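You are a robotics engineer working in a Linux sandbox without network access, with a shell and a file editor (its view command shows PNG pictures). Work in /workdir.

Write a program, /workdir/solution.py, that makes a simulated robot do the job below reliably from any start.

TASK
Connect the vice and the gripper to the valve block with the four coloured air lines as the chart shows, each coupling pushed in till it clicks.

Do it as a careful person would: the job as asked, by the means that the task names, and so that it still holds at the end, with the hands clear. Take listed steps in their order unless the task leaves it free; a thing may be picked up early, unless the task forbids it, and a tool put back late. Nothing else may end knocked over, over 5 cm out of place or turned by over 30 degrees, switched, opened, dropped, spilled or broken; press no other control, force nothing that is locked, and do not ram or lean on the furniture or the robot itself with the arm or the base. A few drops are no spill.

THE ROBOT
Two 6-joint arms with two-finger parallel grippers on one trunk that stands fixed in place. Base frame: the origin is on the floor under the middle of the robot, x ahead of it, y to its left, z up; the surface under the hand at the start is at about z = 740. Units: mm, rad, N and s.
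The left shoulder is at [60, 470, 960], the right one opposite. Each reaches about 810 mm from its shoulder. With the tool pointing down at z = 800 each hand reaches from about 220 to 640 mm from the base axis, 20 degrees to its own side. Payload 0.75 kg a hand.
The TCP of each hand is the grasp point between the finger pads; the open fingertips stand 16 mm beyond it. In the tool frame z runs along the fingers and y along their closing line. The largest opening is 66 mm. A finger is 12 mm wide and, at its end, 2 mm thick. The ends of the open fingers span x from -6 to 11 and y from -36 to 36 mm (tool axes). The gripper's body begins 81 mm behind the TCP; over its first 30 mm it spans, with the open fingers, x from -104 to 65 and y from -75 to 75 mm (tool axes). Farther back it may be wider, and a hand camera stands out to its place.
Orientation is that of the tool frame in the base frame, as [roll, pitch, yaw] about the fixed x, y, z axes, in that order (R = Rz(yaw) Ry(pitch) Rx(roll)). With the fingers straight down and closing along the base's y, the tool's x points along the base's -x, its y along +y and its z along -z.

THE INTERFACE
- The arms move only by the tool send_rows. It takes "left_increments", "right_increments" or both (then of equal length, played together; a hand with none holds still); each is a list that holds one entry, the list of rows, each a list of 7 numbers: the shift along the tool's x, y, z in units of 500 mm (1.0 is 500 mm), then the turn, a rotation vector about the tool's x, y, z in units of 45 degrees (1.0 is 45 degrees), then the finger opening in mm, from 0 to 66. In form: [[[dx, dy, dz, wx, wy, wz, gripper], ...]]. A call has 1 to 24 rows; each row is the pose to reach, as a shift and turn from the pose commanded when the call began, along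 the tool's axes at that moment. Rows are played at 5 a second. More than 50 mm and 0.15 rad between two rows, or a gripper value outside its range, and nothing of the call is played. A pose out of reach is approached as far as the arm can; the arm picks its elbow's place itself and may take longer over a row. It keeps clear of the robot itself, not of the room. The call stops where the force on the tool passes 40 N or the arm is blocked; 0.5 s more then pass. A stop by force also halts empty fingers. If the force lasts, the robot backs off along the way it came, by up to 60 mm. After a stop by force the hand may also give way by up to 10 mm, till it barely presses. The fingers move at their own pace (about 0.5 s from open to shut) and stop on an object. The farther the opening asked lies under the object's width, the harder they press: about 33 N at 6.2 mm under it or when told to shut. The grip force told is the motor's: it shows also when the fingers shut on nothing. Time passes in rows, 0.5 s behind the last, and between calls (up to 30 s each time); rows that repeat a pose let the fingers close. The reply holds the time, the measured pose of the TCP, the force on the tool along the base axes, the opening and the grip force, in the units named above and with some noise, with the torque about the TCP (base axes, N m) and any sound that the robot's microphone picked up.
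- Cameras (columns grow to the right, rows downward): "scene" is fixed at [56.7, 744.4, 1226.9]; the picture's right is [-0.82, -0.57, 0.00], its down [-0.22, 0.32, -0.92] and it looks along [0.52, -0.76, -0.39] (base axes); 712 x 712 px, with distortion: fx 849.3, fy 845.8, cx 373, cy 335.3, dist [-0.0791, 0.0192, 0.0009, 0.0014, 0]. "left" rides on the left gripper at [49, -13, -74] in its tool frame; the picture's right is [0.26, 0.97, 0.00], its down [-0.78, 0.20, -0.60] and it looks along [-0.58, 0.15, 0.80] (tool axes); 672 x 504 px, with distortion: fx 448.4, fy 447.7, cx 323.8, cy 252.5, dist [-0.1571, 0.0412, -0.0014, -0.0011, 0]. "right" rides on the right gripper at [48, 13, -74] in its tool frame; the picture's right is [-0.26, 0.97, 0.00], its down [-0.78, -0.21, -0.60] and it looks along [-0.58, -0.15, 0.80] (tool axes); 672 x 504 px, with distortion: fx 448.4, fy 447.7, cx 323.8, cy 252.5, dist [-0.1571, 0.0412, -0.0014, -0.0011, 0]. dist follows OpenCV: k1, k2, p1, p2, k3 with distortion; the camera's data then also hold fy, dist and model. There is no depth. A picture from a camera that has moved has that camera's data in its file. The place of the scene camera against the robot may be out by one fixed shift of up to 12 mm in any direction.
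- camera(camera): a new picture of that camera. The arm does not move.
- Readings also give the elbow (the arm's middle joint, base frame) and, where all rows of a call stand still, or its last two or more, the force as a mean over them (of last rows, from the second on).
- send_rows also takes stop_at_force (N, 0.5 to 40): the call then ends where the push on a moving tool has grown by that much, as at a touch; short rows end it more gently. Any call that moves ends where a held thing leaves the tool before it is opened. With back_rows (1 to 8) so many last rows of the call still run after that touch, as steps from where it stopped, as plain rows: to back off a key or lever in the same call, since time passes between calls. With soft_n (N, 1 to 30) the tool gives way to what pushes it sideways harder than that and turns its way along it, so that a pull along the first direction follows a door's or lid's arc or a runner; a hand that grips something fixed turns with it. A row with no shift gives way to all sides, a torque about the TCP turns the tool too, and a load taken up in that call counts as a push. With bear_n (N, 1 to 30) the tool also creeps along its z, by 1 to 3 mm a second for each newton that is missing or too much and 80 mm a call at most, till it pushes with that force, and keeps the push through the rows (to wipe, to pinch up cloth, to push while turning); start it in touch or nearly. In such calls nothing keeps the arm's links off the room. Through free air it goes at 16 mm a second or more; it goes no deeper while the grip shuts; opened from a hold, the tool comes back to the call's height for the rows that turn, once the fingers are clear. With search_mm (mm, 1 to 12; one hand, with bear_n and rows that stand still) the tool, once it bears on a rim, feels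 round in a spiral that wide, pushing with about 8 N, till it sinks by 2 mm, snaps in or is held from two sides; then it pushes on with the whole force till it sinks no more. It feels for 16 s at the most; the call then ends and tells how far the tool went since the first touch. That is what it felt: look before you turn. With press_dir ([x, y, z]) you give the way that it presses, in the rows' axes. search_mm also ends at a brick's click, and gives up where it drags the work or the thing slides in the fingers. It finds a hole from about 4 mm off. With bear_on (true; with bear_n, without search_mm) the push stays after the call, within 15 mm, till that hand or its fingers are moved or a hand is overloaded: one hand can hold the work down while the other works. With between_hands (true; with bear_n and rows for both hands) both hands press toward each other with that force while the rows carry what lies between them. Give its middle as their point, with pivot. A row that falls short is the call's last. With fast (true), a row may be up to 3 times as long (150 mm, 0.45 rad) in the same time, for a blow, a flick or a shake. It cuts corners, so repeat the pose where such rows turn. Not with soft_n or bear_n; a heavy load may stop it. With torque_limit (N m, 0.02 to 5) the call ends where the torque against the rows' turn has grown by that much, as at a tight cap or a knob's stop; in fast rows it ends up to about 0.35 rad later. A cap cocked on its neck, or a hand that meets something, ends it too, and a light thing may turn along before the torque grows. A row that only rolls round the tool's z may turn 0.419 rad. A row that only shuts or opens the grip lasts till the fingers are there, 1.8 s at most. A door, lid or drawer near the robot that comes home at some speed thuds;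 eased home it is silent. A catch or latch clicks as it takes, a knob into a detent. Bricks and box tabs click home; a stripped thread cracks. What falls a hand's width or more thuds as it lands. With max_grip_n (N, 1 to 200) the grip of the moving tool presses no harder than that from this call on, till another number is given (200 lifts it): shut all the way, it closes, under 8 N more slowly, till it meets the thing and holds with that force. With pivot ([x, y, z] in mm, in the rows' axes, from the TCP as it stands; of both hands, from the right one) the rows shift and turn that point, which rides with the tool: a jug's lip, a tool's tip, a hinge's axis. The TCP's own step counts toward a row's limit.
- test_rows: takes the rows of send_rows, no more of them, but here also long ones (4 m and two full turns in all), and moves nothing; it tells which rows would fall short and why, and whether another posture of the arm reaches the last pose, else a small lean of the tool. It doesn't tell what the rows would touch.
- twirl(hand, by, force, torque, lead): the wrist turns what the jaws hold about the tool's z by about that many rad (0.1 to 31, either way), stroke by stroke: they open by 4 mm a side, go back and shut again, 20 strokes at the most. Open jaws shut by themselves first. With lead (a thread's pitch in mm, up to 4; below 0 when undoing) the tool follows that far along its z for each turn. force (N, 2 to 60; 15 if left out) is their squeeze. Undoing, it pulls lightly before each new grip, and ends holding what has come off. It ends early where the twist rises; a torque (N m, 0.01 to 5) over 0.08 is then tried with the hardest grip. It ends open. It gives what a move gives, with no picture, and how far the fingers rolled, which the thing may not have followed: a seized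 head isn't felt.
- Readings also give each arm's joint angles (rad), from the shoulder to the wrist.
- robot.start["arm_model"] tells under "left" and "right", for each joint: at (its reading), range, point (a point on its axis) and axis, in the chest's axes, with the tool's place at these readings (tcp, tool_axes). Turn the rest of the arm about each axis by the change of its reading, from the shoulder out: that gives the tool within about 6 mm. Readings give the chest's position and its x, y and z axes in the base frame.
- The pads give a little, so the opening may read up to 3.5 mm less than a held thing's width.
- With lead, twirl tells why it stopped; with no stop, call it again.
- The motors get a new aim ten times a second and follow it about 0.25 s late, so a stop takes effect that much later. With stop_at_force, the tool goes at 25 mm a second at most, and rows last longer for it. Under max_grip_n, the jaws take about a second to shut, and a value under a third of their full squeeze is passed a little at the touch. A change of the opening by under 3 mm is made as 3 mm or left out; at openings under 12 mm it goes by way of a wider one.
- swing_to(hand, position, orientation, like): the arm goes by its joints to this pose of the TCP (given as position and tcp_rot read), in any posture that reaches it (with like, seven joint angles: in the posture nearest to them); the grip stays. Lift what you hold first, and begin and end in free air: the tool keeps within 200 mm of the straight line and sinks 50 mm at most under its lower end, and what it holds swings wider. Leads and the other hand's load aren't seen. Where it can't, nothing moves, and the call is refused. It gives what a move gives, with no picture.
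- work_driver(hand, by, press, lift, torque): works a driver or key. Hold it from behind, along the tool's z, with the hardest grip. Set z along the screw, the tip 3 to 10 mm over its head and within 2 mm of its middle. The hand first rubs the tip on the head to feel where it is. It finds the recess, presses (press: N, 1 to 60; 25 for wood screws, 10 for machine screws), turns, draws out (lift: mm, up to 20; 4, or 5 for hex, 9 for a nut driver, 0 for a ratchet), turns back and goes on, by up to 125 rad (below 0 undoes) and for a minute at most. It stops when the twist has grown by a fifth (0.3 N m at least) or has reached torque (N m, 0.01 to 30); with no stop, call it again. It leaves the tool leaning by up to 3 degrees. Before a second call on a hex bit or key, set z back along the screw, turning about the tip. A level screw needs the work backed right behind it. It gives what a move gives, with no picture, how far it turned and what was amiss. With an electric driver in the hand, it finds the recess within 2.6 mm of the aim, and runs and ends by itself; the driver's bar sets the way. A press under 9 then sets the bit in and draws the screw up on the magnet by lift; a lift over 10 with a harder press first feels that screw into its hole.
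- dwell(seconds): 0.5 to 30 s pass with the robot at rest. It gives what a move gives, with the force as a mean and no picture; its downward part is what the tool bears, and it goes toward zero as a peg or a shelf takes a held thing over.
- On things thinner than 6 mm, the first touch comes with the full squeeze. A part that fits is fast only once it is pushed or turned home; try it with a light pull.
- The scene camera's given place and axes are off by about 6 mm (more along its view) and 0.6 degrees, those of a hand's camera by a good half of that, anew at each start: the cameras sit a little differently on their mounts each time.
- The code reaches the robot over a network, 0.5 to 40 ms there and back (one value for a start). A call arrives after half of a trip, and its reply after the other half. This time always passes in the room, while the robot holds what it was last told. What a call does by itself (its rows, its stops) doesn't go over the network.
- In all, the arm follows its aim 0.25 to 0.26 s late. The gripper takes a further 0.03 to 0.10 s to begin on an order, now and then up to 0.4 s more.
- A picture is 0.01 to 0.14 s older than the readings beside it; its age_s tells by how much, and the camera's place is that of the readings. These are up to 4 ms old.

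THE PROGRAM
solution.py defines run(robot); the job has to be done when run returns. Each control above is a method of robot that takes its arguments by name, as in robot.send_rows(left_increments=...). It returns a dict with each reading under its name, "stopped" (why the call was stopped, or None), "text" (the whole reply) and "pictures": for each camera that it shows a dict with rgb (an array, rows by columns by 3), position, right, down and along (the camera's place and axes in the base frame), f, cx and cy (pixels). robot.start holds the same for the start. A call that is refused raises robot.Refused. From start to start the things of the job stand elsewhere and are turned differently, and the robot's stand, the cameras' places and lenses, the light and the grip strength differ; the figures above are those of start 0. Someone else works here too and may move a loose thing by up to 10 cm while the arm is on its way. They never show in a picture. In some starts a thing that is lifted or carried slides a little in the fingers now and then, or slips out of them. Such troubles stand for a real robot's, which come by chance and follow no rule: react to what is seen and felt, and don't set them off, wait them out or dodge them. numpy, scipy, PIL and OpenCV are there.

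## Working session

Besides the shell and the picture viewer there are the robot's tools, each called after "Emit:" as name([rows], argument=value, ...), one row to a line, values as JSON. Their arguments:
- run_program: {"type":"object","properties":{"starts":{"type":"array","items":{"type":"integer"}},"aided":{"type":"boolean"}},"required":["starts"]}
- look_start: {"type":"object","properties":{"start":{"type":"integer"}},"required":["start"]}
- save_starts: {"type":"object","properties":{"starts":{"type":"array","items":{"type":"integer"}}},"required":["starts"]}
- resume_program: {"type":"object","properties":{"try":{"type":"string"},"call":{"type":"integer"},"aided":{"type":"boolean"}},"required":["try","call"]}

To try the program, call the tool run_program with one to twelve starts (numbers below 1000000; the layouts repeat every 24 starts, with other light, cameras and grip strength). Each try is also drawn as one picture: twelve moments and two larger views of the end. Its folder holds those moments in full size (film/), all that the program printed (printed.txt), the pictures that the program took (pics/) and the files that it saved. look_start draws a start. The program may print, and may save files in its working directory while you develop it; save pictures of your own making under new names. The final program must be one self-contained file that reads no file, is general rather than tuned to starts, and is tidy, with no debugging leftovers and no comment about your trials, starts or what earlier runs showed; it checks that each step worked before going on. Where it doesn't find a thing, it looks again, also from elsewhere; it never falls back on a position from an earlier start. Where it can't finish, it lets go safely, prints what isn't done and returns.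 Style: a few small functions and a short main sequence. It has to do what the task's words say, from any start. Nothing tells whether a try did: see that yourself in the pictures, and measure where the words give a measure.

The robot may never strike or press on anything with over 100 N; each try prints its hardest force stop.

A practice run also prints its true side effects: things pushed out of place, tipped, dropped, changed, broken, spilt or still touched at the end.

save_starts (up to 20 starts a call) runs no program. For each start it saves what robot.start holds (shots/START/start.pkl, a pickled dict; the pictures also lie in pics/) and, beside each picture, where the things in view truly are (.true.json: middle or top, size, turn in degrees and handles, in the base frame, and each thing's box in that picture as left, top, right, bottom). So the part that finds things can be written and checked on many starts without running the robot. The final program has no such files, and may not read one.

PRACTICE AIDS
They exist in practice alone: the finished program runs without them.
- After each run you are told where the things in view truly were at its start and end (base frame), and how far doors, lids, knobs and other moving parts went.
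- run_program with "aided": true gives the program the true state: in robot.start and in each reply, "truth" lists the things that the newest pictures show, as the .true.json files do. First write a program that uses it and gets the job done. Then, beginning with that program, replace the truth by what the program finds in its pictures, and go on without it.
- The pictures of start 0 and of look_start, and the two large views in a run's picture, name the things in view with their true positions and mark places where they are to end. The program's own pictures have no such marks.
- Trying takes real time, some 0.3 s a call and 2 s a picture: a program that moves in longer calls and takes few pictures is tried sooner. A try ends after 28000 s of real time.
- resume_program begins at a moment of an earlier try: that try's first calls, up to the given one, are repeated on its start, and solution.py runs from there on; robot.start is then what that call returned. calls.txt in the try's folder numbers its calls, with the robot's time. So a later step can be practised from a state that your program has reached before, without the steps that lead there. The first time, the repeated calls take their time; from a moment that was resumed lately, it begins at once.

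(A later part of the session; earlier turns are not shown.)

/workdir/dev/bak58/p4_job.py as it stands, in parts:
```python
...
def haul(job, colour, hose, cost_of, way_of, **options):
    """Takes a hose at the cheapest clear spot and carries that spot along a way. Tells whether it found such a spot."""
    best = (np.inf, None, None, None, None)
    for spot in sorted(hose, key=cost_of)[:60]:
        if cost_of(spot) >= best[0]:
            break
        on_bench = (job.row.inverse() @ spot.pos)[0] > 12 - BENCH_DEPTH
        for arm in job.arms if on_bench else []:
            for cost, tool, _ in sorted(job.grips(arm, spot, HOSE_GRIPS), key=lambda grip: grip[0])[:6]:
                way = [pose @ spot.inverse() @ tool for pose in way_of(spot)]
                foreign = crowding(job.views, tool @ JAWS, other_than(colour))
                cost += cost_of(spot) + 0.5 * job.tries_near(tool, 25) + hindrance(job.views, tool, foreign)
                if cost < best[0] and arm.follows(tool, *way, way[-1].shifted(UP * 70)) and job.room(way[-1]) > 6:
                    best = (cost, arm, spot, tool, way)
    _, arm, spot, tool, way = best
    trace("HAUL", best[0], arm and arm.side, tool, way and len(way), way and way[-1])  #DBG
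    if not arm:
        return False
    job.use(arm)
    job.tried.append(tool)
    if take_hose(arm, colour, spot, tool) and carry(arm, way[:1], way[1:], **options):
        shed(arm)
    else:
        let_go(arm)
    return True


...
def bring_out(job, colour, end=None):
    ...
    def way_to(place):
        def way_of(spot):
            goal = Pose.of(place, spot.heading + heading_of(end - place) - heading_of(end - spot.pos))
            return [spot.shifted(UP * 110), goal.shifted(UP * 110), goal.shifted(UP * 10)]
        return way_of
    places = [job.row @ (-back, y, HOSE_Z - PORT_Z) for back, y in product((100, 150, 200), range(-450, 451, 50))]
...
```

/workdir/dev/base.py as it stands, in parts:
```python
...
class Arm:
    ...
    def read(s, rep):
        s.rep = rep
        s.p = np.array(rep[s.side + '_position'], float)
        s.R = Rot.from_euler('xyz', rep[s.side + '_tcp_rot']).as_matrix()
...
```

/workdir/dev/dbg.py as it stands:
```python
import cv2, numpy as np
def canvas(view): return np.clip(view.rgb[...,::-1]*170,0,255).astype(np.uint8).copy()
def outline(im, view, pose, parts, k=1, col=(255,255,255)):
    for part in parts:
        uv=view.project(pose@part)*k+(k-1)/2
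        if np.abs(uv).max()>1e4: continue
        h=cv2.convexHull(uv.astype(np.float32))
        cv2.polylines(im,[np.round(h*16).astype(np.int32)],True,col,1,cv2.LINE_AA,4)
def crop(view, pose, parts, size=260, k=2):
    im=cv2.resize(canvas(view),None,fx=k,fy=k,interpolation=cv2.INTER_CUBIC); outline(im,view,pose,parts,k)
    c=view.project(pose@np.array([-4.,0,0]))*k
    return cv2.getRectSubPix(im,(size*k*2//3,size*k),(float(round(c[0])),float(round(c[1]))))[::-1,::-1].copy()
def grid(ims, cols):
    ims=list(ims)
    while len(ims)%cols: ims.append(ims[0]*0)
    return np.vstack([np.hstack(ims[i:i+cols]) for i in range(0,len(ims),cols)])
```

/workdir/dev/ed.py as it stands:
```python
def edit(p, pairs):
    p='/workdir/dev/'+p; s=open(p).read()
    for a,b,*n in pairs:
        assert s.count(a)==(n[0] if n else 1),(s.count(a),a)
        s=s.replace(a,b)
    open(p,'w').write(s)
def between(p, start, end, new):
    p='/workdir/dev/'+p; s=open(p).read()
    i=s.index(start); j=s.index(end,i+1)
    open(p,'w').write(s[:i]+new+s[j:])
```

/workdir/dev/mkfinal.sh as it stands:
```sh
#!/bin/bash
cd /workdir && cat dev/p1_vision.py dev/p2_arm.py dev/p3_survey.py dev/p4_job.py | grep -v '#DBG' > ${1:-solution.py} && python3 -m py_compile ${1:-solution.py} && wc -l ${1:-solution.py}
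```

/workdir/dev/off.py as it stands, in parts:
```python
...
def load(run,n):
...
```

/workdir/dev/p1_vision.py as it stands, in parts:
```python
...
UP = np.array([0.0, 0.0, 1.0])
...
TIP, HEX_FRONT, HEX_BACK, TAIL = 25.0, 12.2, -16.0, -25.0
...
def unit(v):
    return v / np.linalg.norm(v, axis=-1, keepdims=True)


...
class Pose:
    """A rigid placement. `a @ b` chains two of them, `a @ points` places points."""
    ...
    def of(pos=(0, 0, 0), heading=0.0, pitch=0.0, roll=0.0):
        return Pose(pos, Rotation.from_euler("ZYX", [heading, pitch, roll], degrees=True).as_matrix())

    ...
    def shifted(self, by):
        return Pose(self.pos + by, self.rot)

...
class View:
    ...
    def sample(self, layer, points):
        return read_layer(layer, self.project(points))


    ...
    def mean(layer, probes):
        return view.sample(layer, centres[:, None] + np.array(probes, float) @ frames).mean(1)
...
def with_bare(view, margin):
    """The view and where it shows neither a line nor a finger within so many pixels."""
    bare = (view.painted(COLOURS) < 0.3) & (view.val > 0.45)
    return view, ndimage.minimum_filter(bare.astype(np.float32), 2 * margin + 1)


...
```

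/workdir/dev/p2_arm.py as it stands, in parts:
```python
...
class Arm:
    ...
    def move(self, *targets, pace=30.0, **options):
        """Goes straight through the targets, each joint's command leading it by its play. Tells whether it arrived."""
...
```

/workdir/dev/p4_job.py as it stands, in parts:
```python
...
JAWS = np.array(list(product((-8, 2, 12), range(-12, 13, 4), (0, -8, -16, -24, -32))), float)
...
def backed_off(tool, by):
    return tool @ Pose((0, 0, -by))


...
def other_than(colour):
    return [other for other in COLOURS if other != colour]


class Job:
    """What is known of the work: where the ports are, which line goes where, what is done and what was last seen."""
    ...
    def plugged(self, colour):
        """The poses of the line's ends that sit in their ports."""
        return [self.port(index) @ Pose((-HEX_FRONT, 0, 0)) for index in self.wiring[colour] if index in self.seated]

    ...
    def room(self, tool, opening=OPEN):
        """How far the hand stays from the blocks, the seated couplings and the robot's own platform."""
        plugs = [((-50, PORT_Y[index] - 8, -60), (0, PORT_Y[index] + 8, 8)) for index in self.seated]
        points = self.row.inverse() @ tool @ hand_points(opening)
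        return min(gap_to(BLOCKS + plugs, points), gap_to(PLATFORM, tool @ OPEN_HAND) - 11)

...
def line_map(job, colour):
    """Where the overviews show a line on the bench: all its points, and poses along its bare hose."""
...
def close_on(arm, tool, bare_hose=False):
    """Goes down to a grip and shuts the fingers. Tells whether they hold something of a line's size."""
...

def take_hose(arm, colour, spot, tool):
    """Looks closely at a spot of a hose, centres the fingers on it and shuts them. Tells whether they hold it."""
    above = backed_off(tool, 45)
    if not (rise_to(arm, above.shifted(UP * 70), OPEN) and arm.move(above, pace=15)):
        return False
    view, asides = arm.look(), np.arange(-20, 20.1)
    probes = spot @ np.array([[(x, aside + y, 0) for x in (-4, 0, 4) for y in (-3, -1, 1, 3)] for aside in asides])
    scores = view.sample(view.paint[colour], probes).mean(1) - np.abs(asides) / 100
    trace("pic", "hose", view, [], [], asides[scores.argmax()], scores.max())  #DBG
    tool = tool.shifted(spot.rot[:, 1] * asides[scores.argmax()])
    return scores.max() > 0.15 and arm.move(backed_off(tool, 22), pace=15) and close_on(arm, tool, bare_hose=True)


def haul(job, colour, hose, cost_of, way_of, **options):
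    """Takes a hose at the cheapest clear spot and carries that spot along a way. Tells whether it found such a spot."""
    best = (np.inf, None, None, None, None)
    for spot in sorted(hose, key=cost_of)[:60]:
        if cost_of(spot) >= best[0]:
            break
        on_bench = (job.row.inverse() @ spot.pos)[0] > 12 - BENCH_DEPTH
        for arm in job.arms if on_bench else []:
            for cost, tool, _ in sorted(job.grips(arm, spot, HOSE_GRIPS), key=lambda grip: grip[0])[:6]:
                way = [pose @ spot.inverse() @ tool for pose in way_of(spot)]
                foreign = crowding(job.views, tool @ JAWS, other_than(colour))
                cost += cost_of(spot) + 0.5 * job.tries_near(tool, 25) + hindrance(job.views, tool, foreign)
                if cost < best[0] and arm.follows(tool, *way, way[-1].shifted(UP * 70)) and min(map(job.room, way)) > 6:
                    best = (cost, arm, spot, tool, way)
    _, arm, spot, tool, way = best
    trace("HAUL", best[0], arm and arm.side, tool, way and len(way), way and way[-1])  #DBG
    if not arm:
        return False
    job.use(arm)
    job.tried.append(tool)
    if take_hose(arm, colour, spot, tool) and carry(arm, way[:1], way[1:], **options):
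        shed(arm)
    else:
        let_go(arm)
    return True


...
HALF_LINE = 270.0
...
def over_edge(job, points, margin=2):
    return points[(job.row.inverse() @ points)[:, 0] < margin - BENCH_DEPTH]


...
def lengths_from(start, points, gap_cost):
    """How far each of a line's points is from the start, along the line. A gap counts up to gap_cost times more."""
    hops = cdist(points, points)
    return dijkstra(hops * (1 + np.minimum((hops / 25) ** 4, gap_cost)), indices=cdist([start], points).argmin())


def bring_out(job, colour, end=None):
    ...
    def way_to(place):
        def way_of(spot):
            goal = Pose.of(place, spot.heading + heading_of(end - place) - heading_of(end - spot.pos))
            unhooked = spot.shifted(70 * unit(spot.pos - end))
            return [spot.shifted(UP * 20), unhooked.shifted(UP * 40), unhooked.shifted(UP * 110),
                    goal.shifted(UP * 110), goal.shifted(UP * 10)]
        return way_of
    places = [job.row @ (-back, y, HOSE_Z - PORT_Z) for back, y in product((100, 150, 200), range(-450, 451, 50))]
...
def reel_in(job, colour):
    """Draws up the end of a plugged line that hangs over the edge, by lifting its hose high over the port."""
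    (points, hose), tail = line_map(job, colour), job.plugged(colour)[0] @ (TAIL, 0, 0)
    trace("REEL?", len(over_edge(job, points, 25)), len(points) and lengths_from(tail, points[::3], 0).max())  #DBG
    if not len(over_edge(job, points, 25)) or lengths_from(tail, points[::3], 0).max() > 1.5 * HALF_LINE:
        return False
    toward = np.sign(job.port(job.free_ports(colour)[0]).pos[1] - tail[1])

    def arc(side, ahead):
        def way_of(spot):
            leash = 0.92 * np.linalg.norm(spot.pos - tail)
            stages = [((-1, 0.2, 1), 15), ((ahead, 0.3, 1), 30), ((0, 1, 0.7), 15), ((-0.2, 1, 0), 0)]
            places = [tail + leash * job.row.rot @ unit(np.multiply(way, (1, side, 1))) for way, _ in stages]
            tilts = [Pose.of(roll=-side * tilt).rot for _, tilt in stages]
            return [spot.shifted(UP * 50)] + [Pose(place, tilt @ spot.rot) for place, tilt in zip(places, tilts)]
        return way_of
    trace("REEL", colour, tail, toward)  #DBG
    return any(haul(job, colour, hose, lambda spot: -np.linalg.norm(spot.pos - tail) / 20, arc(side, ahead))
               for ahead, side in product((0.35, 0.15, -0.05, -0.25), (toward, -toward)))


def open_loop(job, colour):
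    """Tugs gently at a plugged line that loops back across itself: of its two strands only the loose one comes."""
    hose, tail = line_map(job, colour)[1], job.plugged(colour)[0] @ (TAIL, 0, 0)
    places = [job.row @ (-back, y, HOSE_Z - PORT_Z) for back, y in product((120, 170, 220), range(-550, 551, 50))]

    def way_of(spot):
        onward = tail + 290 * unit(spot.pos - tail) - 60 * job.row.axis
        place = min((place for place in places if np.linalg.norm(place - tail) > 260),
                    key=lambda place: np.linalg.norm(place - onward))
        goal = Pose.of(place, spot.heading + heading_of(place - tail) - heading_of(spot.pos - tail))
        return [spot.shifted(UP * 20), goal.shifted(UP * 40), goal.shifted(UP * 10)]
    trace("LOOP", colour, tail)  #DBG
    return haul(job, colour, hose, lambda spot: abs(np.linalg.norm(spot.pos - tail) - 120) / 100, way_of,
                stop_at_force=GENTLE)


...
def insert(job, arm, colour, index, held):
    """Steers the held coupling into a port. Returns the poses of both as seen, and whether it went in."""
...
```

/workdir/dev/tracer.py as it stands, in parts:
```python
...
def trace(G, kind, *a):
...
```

View /workdir/v/a.png

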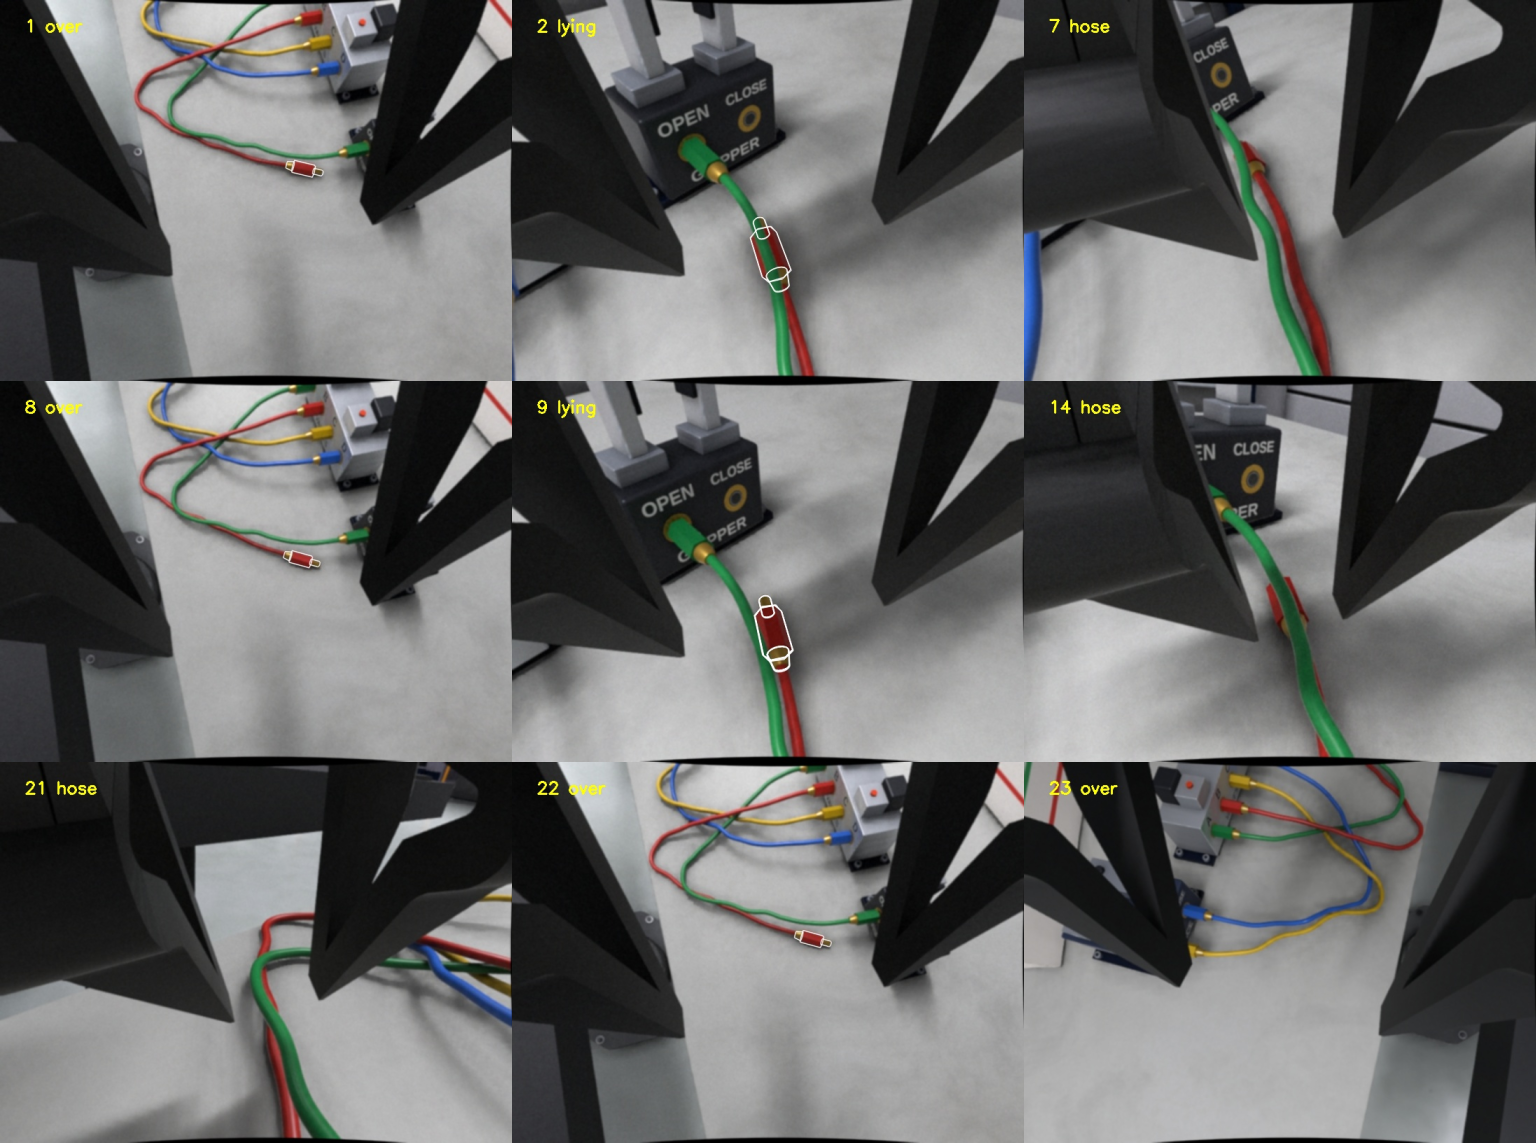

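```bash
cd /workdir; cat dev/off.py; cat > dev/x_foreign.py <<'E'
import sys; sys.path.insert(0,'/workdir/dev')
from off import *
import re,glob,os
for d in sorted(glob.glob('/workdir/runs/05[48]_*')+glob.glob('/workdir/runs/05[567]_*')+glob.glob('/workdir/runs/060_*')):
    run=os.path.basename(d); L=open(d+'/log.txt').read().split('\n'); colour=None
    for i,l in enumerate(L):
        m=re.match(r'(ASIDE|PULLIN|REEL|LOOP) (\w+)',l) or re.match(r'(WORK \w+) (\w+)',l)
        if m: colour=m.group(2); kind=m.group(1)
        if l.startswith('BRING'): kind='BRING'
        m=re.match(r'HAUL ([-0-9.]+) (\w+) \[([^\]]*)\] hpr\[([^\]]*)\]',l)
        if m: cost=float(m.group(1)); tool=Pose.of([float(x) for x in m.group(3).split()],*[float(x) for x in m.group(4).split()])
        m=re.match(r'  pic (\d+) hose (\S+) (\S+)',l)
        if m and (kind=='BRING' or cost>1):
            v,_=load(run,int(m.group(1))); a=float(m.group(2))
            # the spot's y axis is along the tool's y, either way
            best=None
            for s in (1,-1):
                side=tool.rot[:,1].copy(); side[2]=0; t=tool.shifted(unit(side)*a*s)
                own=v.sample(v.paint[colour],t@np.array([(x,y,12) for x in (-2,2,6) for y in (-2,0,2)])).mean()
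                if best is None or own>best[0]: best=(own,t)
            f={c:round(float(v.sample(v.paint[c],best[1]@JAWS).mean()),2) for c in other_than(colour)}
            nxt=' '.join(x[:12] for x in L[i+1:i+16] if x.startswith(('gripped','FAST')))
            print(run[:3],run[-3:],m.group(1),kind,colour,cost,a,m.group(3),f,nxt)
E
python3 dev/x_foreign.py
```

```text
import sys,pickle,json,numpy as np,cv2
sys.path.insert(0,'/workdir/dev')
G={}
src=''.join(open(f'/workdir/dev/{p}.py').read() for p in ('p1_vision','p2_arm','p3_survey','p4_job'))+'\ndef trace(*a): pass\n'
exec(src,G); globals().update(G)
import dbg
from PIL import Image
np.set_printoptions(suppress=True,precision=2,linewidth=200)
def load(run,n):
    import glob
    d=pickle.load(open(f'/workdir/runs/{run}/dbg/{n:03d}.pkl','rb'))
    cams=[int(l.split()[0]) for l in open(f'/workdir/runs/{run}/calls.txt') if 'camera' in l]
    fs=sorted([f for f in glob.glob(f"/workdir/runs/{run}/pics/*.png") if '/000_' not in f],key=lambda f:int(f.split('/')[-1].split('_')[0]))
    cams=cams[-len(fs):]
    k=max(i for i,c in enumerate(cams) if c<=d['call'])
    fs=[min(fs[max(0,k-3):k+1],key=lambda f:np.linalg.norm(json.load(open(f[:-4]+'.json'))['position']-d['cam'][0]))] if d['name']=='map' else fs[k:]
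    pic=json.load(open(fs[0][:-4]+'.json')); pic['rgb']=np.array(Image.open(fs[0]).convert('RGB'))
    v=View(pic); v.camera=Pose(*d['cam'])
    return v,[Pose(*c) for c in d['couplings']]
def show(p): return f"{p.pos.round(1)} {Rotation.from_matrix(p.rot).as_euler('ZYX',degrees=True).round(1)}"
054 264 25 ASIDE red 1.44 0.0 0.8 {'yellow': 0.11, 'green': 0.0, 'blue': 0.0} gripped 4.5 
054 264 88 BRING green 1.69 -6.0 0.69 {'red': 0.0, 'yellow': 0.05, 'blue': 0.0} gripped 5.3 
054 264 120 BRING blue 2.56 -1.0 0.89 {'red': 0.0, 'yellow': 0.0, 'green': 0.0} gripped 4.8 
054 266 66 BRING green 0.41 -4.0 0.77 {'red': 0.0, 'yellow': 0.06, 'blue': 0.0} gripped 4.5 
054 276 116 BRING blue 0.91 5.0 0.76 {'red': 0.0, 'yellow': 0.0, 'green': 0.0} gripped 4.8 
054 276 129 BRING blue 9.12 -1.0 0.14 {'red': 0.0, 'yellow': 0.24, 'green': 0.0} 
054 276 142 BRING blue 10.99 0.0 0.08 {'red': 0.0, 'yellow': 0.26, 'green': 0.0} 
054 276 155 BRING blue 11.95 -2.0 0.8 {'red': 0.0, 'yellow': 0.14, 'green': 0.0} gripped 4.8 
054 277 210 BRING yellow 7.04 -20.0 0.4 {'red': 0.0, 'green': 0.06, 'blue': 0.0} gripped 3.6  FAST [-1.7 -
054 279 151 BRING red 5.44 2.0 0.74 {'yellow': 0.0, 'green': 0.2, 'blue': 0.0} gripped 5.0  FAST [ 10.4 
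054 279 158 BRING red 2.88 2.0 0.79 {'yellow': 0.0, 'green': 0.05, 'blue': 0.0} gripped 4.8 
054 281 112 BRING blue 0.15 -3.0 0.77 {'red': 0.0, 'yellow': 0.0, 'green': 0.0} gripped 5.0 
054 283 61 BRING green 3.53 5.0 0.7 {'red': 0.0, 'yellow': 0.0, 'blue': 0.0} gripped 5.1 
054 287 89 BRING blue 2.18 -1.0 0.73 {'red': 0.0, 'yellow': 0.11, 'green': 0.0} gripped 4.9 
054 287 113 BRING blue 3.76 4.0 0.87 {'red': 0.0, 'yellow': 0.11, 'green': 0.0} gripped 5.5 
055 279 34 BRING blue 2.12 1.0 0.91 {'red': 0.0, 'yellow': 0.05, 'green': 0.0} gripped 4.3 
055 279 42 BRING blue 6.3 -4.0 0.93 {'red': 0.0, 'yellow': 0.16, 'green': 0.0} gripped 8.6  FAST [5.  9.
055 279 50 BRING blue 2.23 -14.0 0.86 {'red': 0.0, 'yellow': 0.01, 'green': 0.0} gripped 4.3 
056 277 22 LOOP yellow 2.41 5.0 0.83 {'red': 0.0, 'green': 0.0, 'blue': 0.0} gripped 0.0 
056 277 45 LOOP yellow 9.71 -15.0 0.68 {'red': 0.0, 'green': 0.03, 'blue': 0.0} gripped 5.2  FAST [ 3.6 -
058 288 25 ASIDE red 1.33 0.0 0.82 {'yellow': 0.12, 'green': 0.0, 'blue': 0.0} gripped 4.4 
058 288 123 BRING red 4.25 1.0 0.74 {'yellow': 0.0, 'green': 0.14, 'blue': 0.0} gripped 5.2  FAST [ 5.5  
058 297 93 BRING blue 2.12 -5.0 0.85 {'red': 0.0, 'yellow': 0.0, 'green': 0.0} gripped 4.3 
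058 300 119 BRING blue 0.37 4.0 0.86 {'red': 0.0, 'yellow': 0.02, 'green': 0.0} gripped 0.0 
058 303 125 BRING red 4.11 -1.0 0.74 {'yellow': 0.0, 'green': 0.17, 'blue': 0.0} gripped 5.0  FAST [ 7.1  
058 327 97 BRING blue 0.82 0.0 0.77 {'red': 0.0, 'yellow': 0.05, 'green': 0.0} gripped 4.8 
058 327 112 BRING blue 4.81 0.0 0.25 {'red': 0.0, 'yellow': 0.18, 'green': 0.0} gripped 5.0  FAST [ 3.  1
058 327 122 BRING blue 1.58 0.0 0.75 {'red': 0.0, 'yellow': 0.09, 'green': 0.0} gripped 4.8 
058 327 151 BRING red 5.35 2.0 0.73 {'yellow': 0.01, 'green': 0.21, 'blue': 0.0} gripped 5.0  FAST [ 7.1  
060 327 7 BRING red 5.46 1.0 0.74 {'yellow': 0.0, 'green': 0.14, 'blue': 0.0} gripped 4.9  FAST [ 0.4 -
060 327 14 BRING red 5.51 5.0 0.03 {'yellow': 0.03, 'green': 0.18, 'blue': 0.0} 
060 327 21 BRING red 4.37 0.0 0.65 {'yellow': 0.01, 'green': 0.16, 'blue': 0.0} gripped 4.9  FAST [-1.7 -
```

```bash
cd /workdir/dev; python3 - <<'E'
import sys
sys.path.insert(0,'/workdir/dev')
from ed import *
edit('p4_job.py', [
('''            unhooked = spot.shifted(70 * unit(spot.pos - end))
            return [spot.shifted(UP * 20), unhooked.shifted(UP * 40), unhooked.shifted(UP * 110),
                    goal.shifted(UP * 110), goal.shifted(UP * 10)]
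''','''            return [spot.shifted(UP * 110), goal.shifted(UP * 110), goal.shifted(UP * 10)]
'''),
('''and min(map(job.room, way)) > 6:''','''and job.room(way[-1]) > 6:'''),
('''def take_hose(arm, colour, spot, tool):''','''def take_hose(job, arm, colour, spot, tool):'''),
('''    if take_hose(arm, colour, spot, tool) and''','''    if take_hose(job, arm, colour, spot, tool) and'''),
('''    trace("pic", "hose", view, [], [], asides[scores.argmax()], scores.max())  #DBG
    tool = tool.shifted(spot.rot[:, 1] * asides[scores.argmax()])
    return scores.max() > 0.15 and arm.move(backed_off(tool, 22), pace=15) and close_on(arm, tool, bare_hose=True)
''','''    tool = tool.shifted(spot.rot[:, 1] * asides[scores.argmax()])
    caught = [view.sample(view.paint[other], tool @ JAWS).mean() for other in other_than(colour) if job.plugged(other)]
    trace("pic", "hose", view, [], [], asides[scores.argmax()], scores.max(), np.round(caught, 2))  #DBG
    if scores.max() < 0.15 or max(caught, default=0) > 0.13:
        return False
    return arm.move(backed_off(tool, 22), pace=15) and close_on(arm, tool, bare_hose=True)
'''),
('''    trace("REEL?", len(over_edge(job, points, 25)), len(points) and lengths_from(tail, points[::3], 0).max())  #DBG
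    if not len(over_edge(job, points, 25)) or lengths_from(tail, points[::3], 0).max() > 1.5 * HALF_LINE:
''','''    trace("REEL?", len(over_edge(job, points, 25)), len(points) and lengths_from(tail, points[::3], 2).max())  #DBG
    if not len(over_edge(job, points, 25)) or lengths_from(tail, points[::3], 2).max() > 1.5 * HALF_LINE:
'''),
('''    hose, tail = line_map(job, colour)[1], job.plugged(colour)[0] @ (TAIL, 0, 0)
''','''    (points, hose), tail = line_map(job, colour), job.plugged(colour)[0] @ (TAIL, 0, 0)
    if not hose or lengths_from(tail, points[::3], 2).max() > 1.5 * HALF_LINE:
        return False
'''),
])
E
cat > x_len.py <<'E'
import sys; sys.path.insert(0,'/workdir/dev')
from off import *
import re,glob,os
for run in ('053_start240','054_start286','054_start279','054_start277','054_start276','055_start279','056_start277','057_start286','060_start327','058_start327','058_start288'):
    d='/workdir/runs/'+run; L=open(d+'/log.txt').read().split('\n'); maps=[]; st=None; n=0
    for l in L:
        m=re.match(r'state (\d+) (\w+)',l)
        if m: st=pickle.load(open(f'{d}/state/{m.group(1)}.pkl','rb'))
        m=re.match(r'  pic (\d+) map',l)
        if m: maps.append(int(m.group(1)))
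        if l.startswith(('BRING','REEL ','LOOP')) and st['colour']:
            job=Job([None],Pose(*st['row']),st['wiring']); job.seated=st['seated']; c=st['colour']
            if not job.plugged(c) or n>3: continue
            n+=1
            job.views=[with_bare(load(run,k)[0],6) for k in maps[-4:]]
            pts,hose=line_map(job,c); tail=job.plugged(c)[0]@(TAIL,0,0)
            print(run,maps[-4],l[:5],c,len(hose),len(over_edge(job,pts,25)),round(lengths_from(tail,pts[::3],2).max()))
E
python3 x_len.py
```

```text
053_start240 9 REEL  blue 62 69 295
053_start240 21 BRING blue 83 0 378
054_start286 48 REEL  green 39 39 283
054_start286 61 REEL  green 39 38 296
054_start286 75 BRING green 24 0 261
054_start286 87 BRING green 34 0 251
054_start279 131 BRING blue 67 0 209
054_start279 147 BRING red 91 57 522
054_start279 154 BRING red 80 49 517
054_start279 177 BRING blue 68 0 207
054_start277 50 BRING yellow 30 0 239
054_start277 58 BRING yellow 35 0 239
054_start277 64 BRING yellow 28 0 242
054_start277 70 BRING yellow 33 0 239
054_start276 112 BRING blue 77 0 453
054_start276 125 BRING blue 71 0 759
054_start276 138 BRING blue 64 0 740
054_start276 151 BRING blue 67 0 752
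055_start279 13 BRING blue 72 0 204
055_start279 13 LOOP  blue 72 0 204
055_start279 30 BRING blue 72 45 290
055_start279 38 BRING blue 89 0 300
056_start277 4 BRING yellow 38 0 236
056_start277 10 BRING yellow 30 0 240
056_start277 18 BRING yellow 34 0 246
056_start277 18 LOOP  yellow 34 0 246
057_start286 10 BRING green 25 0 260
057_start286 10 LOOP  green 25 0 260
057_start286 16 REEL  green 17 33 258
060_start327 3 BRING red 86 81 516
060_start327 10 BRING red 88 79 525
060_start327 17 BRING red 88 79 530
058_start327 108 BRING blue 90 0 557
058_start327 118 BRING blue 86 59 437
058_start327 147 BRING red 83 82 515
058_start288 119 BRING red 68 78 406
```

```bash
cd /workdir/dev; python3 - <<'E'
import sys
sys.path.insert(0,'/workdir/dev')
from ed import *
edit('p4_job.py', [
('''    if not hose or lengths_from(tail, points[::3], 2).max() > 1.5 * HALF_LINE:''','''    if not hose or lengths_from(tail, points[::3], 2).max() > 1.2 * HALF_LINE:'''),
])
E
./mkfinal.sh; cd /workdir; awk 'length>120 {print FILENAME": "FNR}' solution.py; python3 - <<'E'
import ast,re
src=open('/workdir/solution.py').read(); t=ast.parse(src)
names=set()
for n in t.body:
    if isinstance(n,(ast.FunctionDef,ast.ClassDef)): names.add(n.name)
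    if isinstance(n,ast.ClassDef): names|={m.name for m in n.body if isinstance(m,ast.FunctionDef)}
    if isinstance(n,ast.Assign): names|={x.id for tt in n.targets for x in ast.walk(tt) if isinstance(x,ast.Name)}
    if isinstance(n,(ast.Import,ast.ImportFrom)): names|={(a.asname or a.name) for a in n.names}
print('unused',[n for n in names if len(re.findall(r'\b'+n+r'\b',src))<2])
print([l for l in src.split('\n') if re.search(r'trace|DBG|open\(|pickle|truth',l)])
E
python3 -m pyflakes solution.py 2>&1 | head; grep -n "#" solution.py | grep -v "^.*# -----" | cut -c1-170; sed -n 175,402p dev/p1_vision.py | grep -n '"""' | cut -c1-150
```

```text
1568 solution.py
unused ['__matmul__', 'run']
[]
python3.13: No module named pyflakes
19:# The blocks are bolted down in one row. Row frame: x into the ports, y to the left, z up.
26:# Coupling frame: origin in its middle, x toward the nipple's tip.
408:PLAY = np.array([0.0015, 0.013, 0.0065, 0.003, 0.0035, 0.0035])  # how far friction makes each joint trail its command
409:STIFFNESS = np.array([77.0, 260.0, 280.0, 75.0, 160.0, 8.0])  # N m per rad
410:WAIST_TORQUE = 9.5  # N m
411:WRIST = (0, 0, -200)  # in the tool frame
412:ARM_LENGTH = 606.0  # from shoulder to wrist
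591:# Places from which an arm looks at the ports: back, aside, up, heading, lean, roll (row frame, left arm's signs).
595:FIRST_LOOKS = [(330, 170), (290, 120), (370, 220)]  # before the row is known: ahead, aside (base frame)
682:# Boxes as (low corner, high corner): the blocks with what stands on them (row frame), the platform (base frame).
686:BENCH_DEPTH = 275.0  # from the ports to the bench's near edge
687:PAD = np.array([2.5, 0.0, 8.0])  # the place between the pads that takes a coupling's axis (tool frame)
689:LONGEST_LEVER = 515.0  # an arm cannot push firmly along a line that passes farther from its shoulder
692:# Where an end may be gripped: place along it, turn of the hand, cost. A cost under 1 means that it can be plugged so.
755:        self.seated, self.unheard = set(), set()  # the ports that hold a coupling, and those of them that gave no click
756:        self.sides, self.lanes = {}, {}  # where each line waits for its turn
810:# Places from which a hand looks down on the bench: back, aside, up, heading, lean (row frame, left arm's signs).
841:    # A raised hose vanishes where the left and the right pictures meet, so that seam is tried in two places.
963:    if bare_hose and slope > 0.1:  # the lower fingertip of a rolled hand rises as it closes, and would miss the hose
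1099:CLEAR_OF_PORTS = 240.0  # lines that wait for their turn lie farther aside than this (row frame)
1100:LANE_WIDTH = 100.0  # two of them lie side by side on each half of the bench
1101:CRAMPED_X = 235.0  # ends that lie nearer to the robot than this are hard to take (base frame)
1103:TILT = 40.0  # how far the hand rolls along with a line that swings down
1104:GENTLE = 20.0  # a pull that leaves a plugged coupling in its port
1306:# A cocked coupling jams, so it is pushed at several small tilts: force, pitch, heading.
12:    """Pulls a model's outline onto the picture's edges. Returns the pose and the share of outline that lies on one."""
34:    """The corners on a convex solid's outline, their pixels and the outward normals of the sides that follow them."""
47:    """Points on the visible outlines of a coupling's parts, with the layer that drops there."""
65:    """Fits the coupling's shape to the picture, however its hexagon is rolled."""
73:    """How much the picture looks like a coupling at each of many places (up to 1), by a few probe points."""
93:    """The couplings of a colour that the picture shows around a point and at its height, as (pose, likeness)."""
115:    """For each point, how surely a line is there: one picture shows its paint, and none shows bare bench around it."""
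122:    """The view and where it shows neither a line nor a finger within so many pixels."""
128:    """The likeliest pose among shifts and turns of the given one, and its likeness."""
143:    """Points on both edges of the gold rings that lie at these offsets along a pose's y."""
159:    """The gold rings that are seen in full, as (place, block that the face around them looks like)."""
178:    """The pose of the row of ports as this picture shows it and the middle of the seen ports' offsets, or None."""
207:    """The two ports that the chart gives to each colour, or None. Its eight dots stand in the order of the ports."""
```

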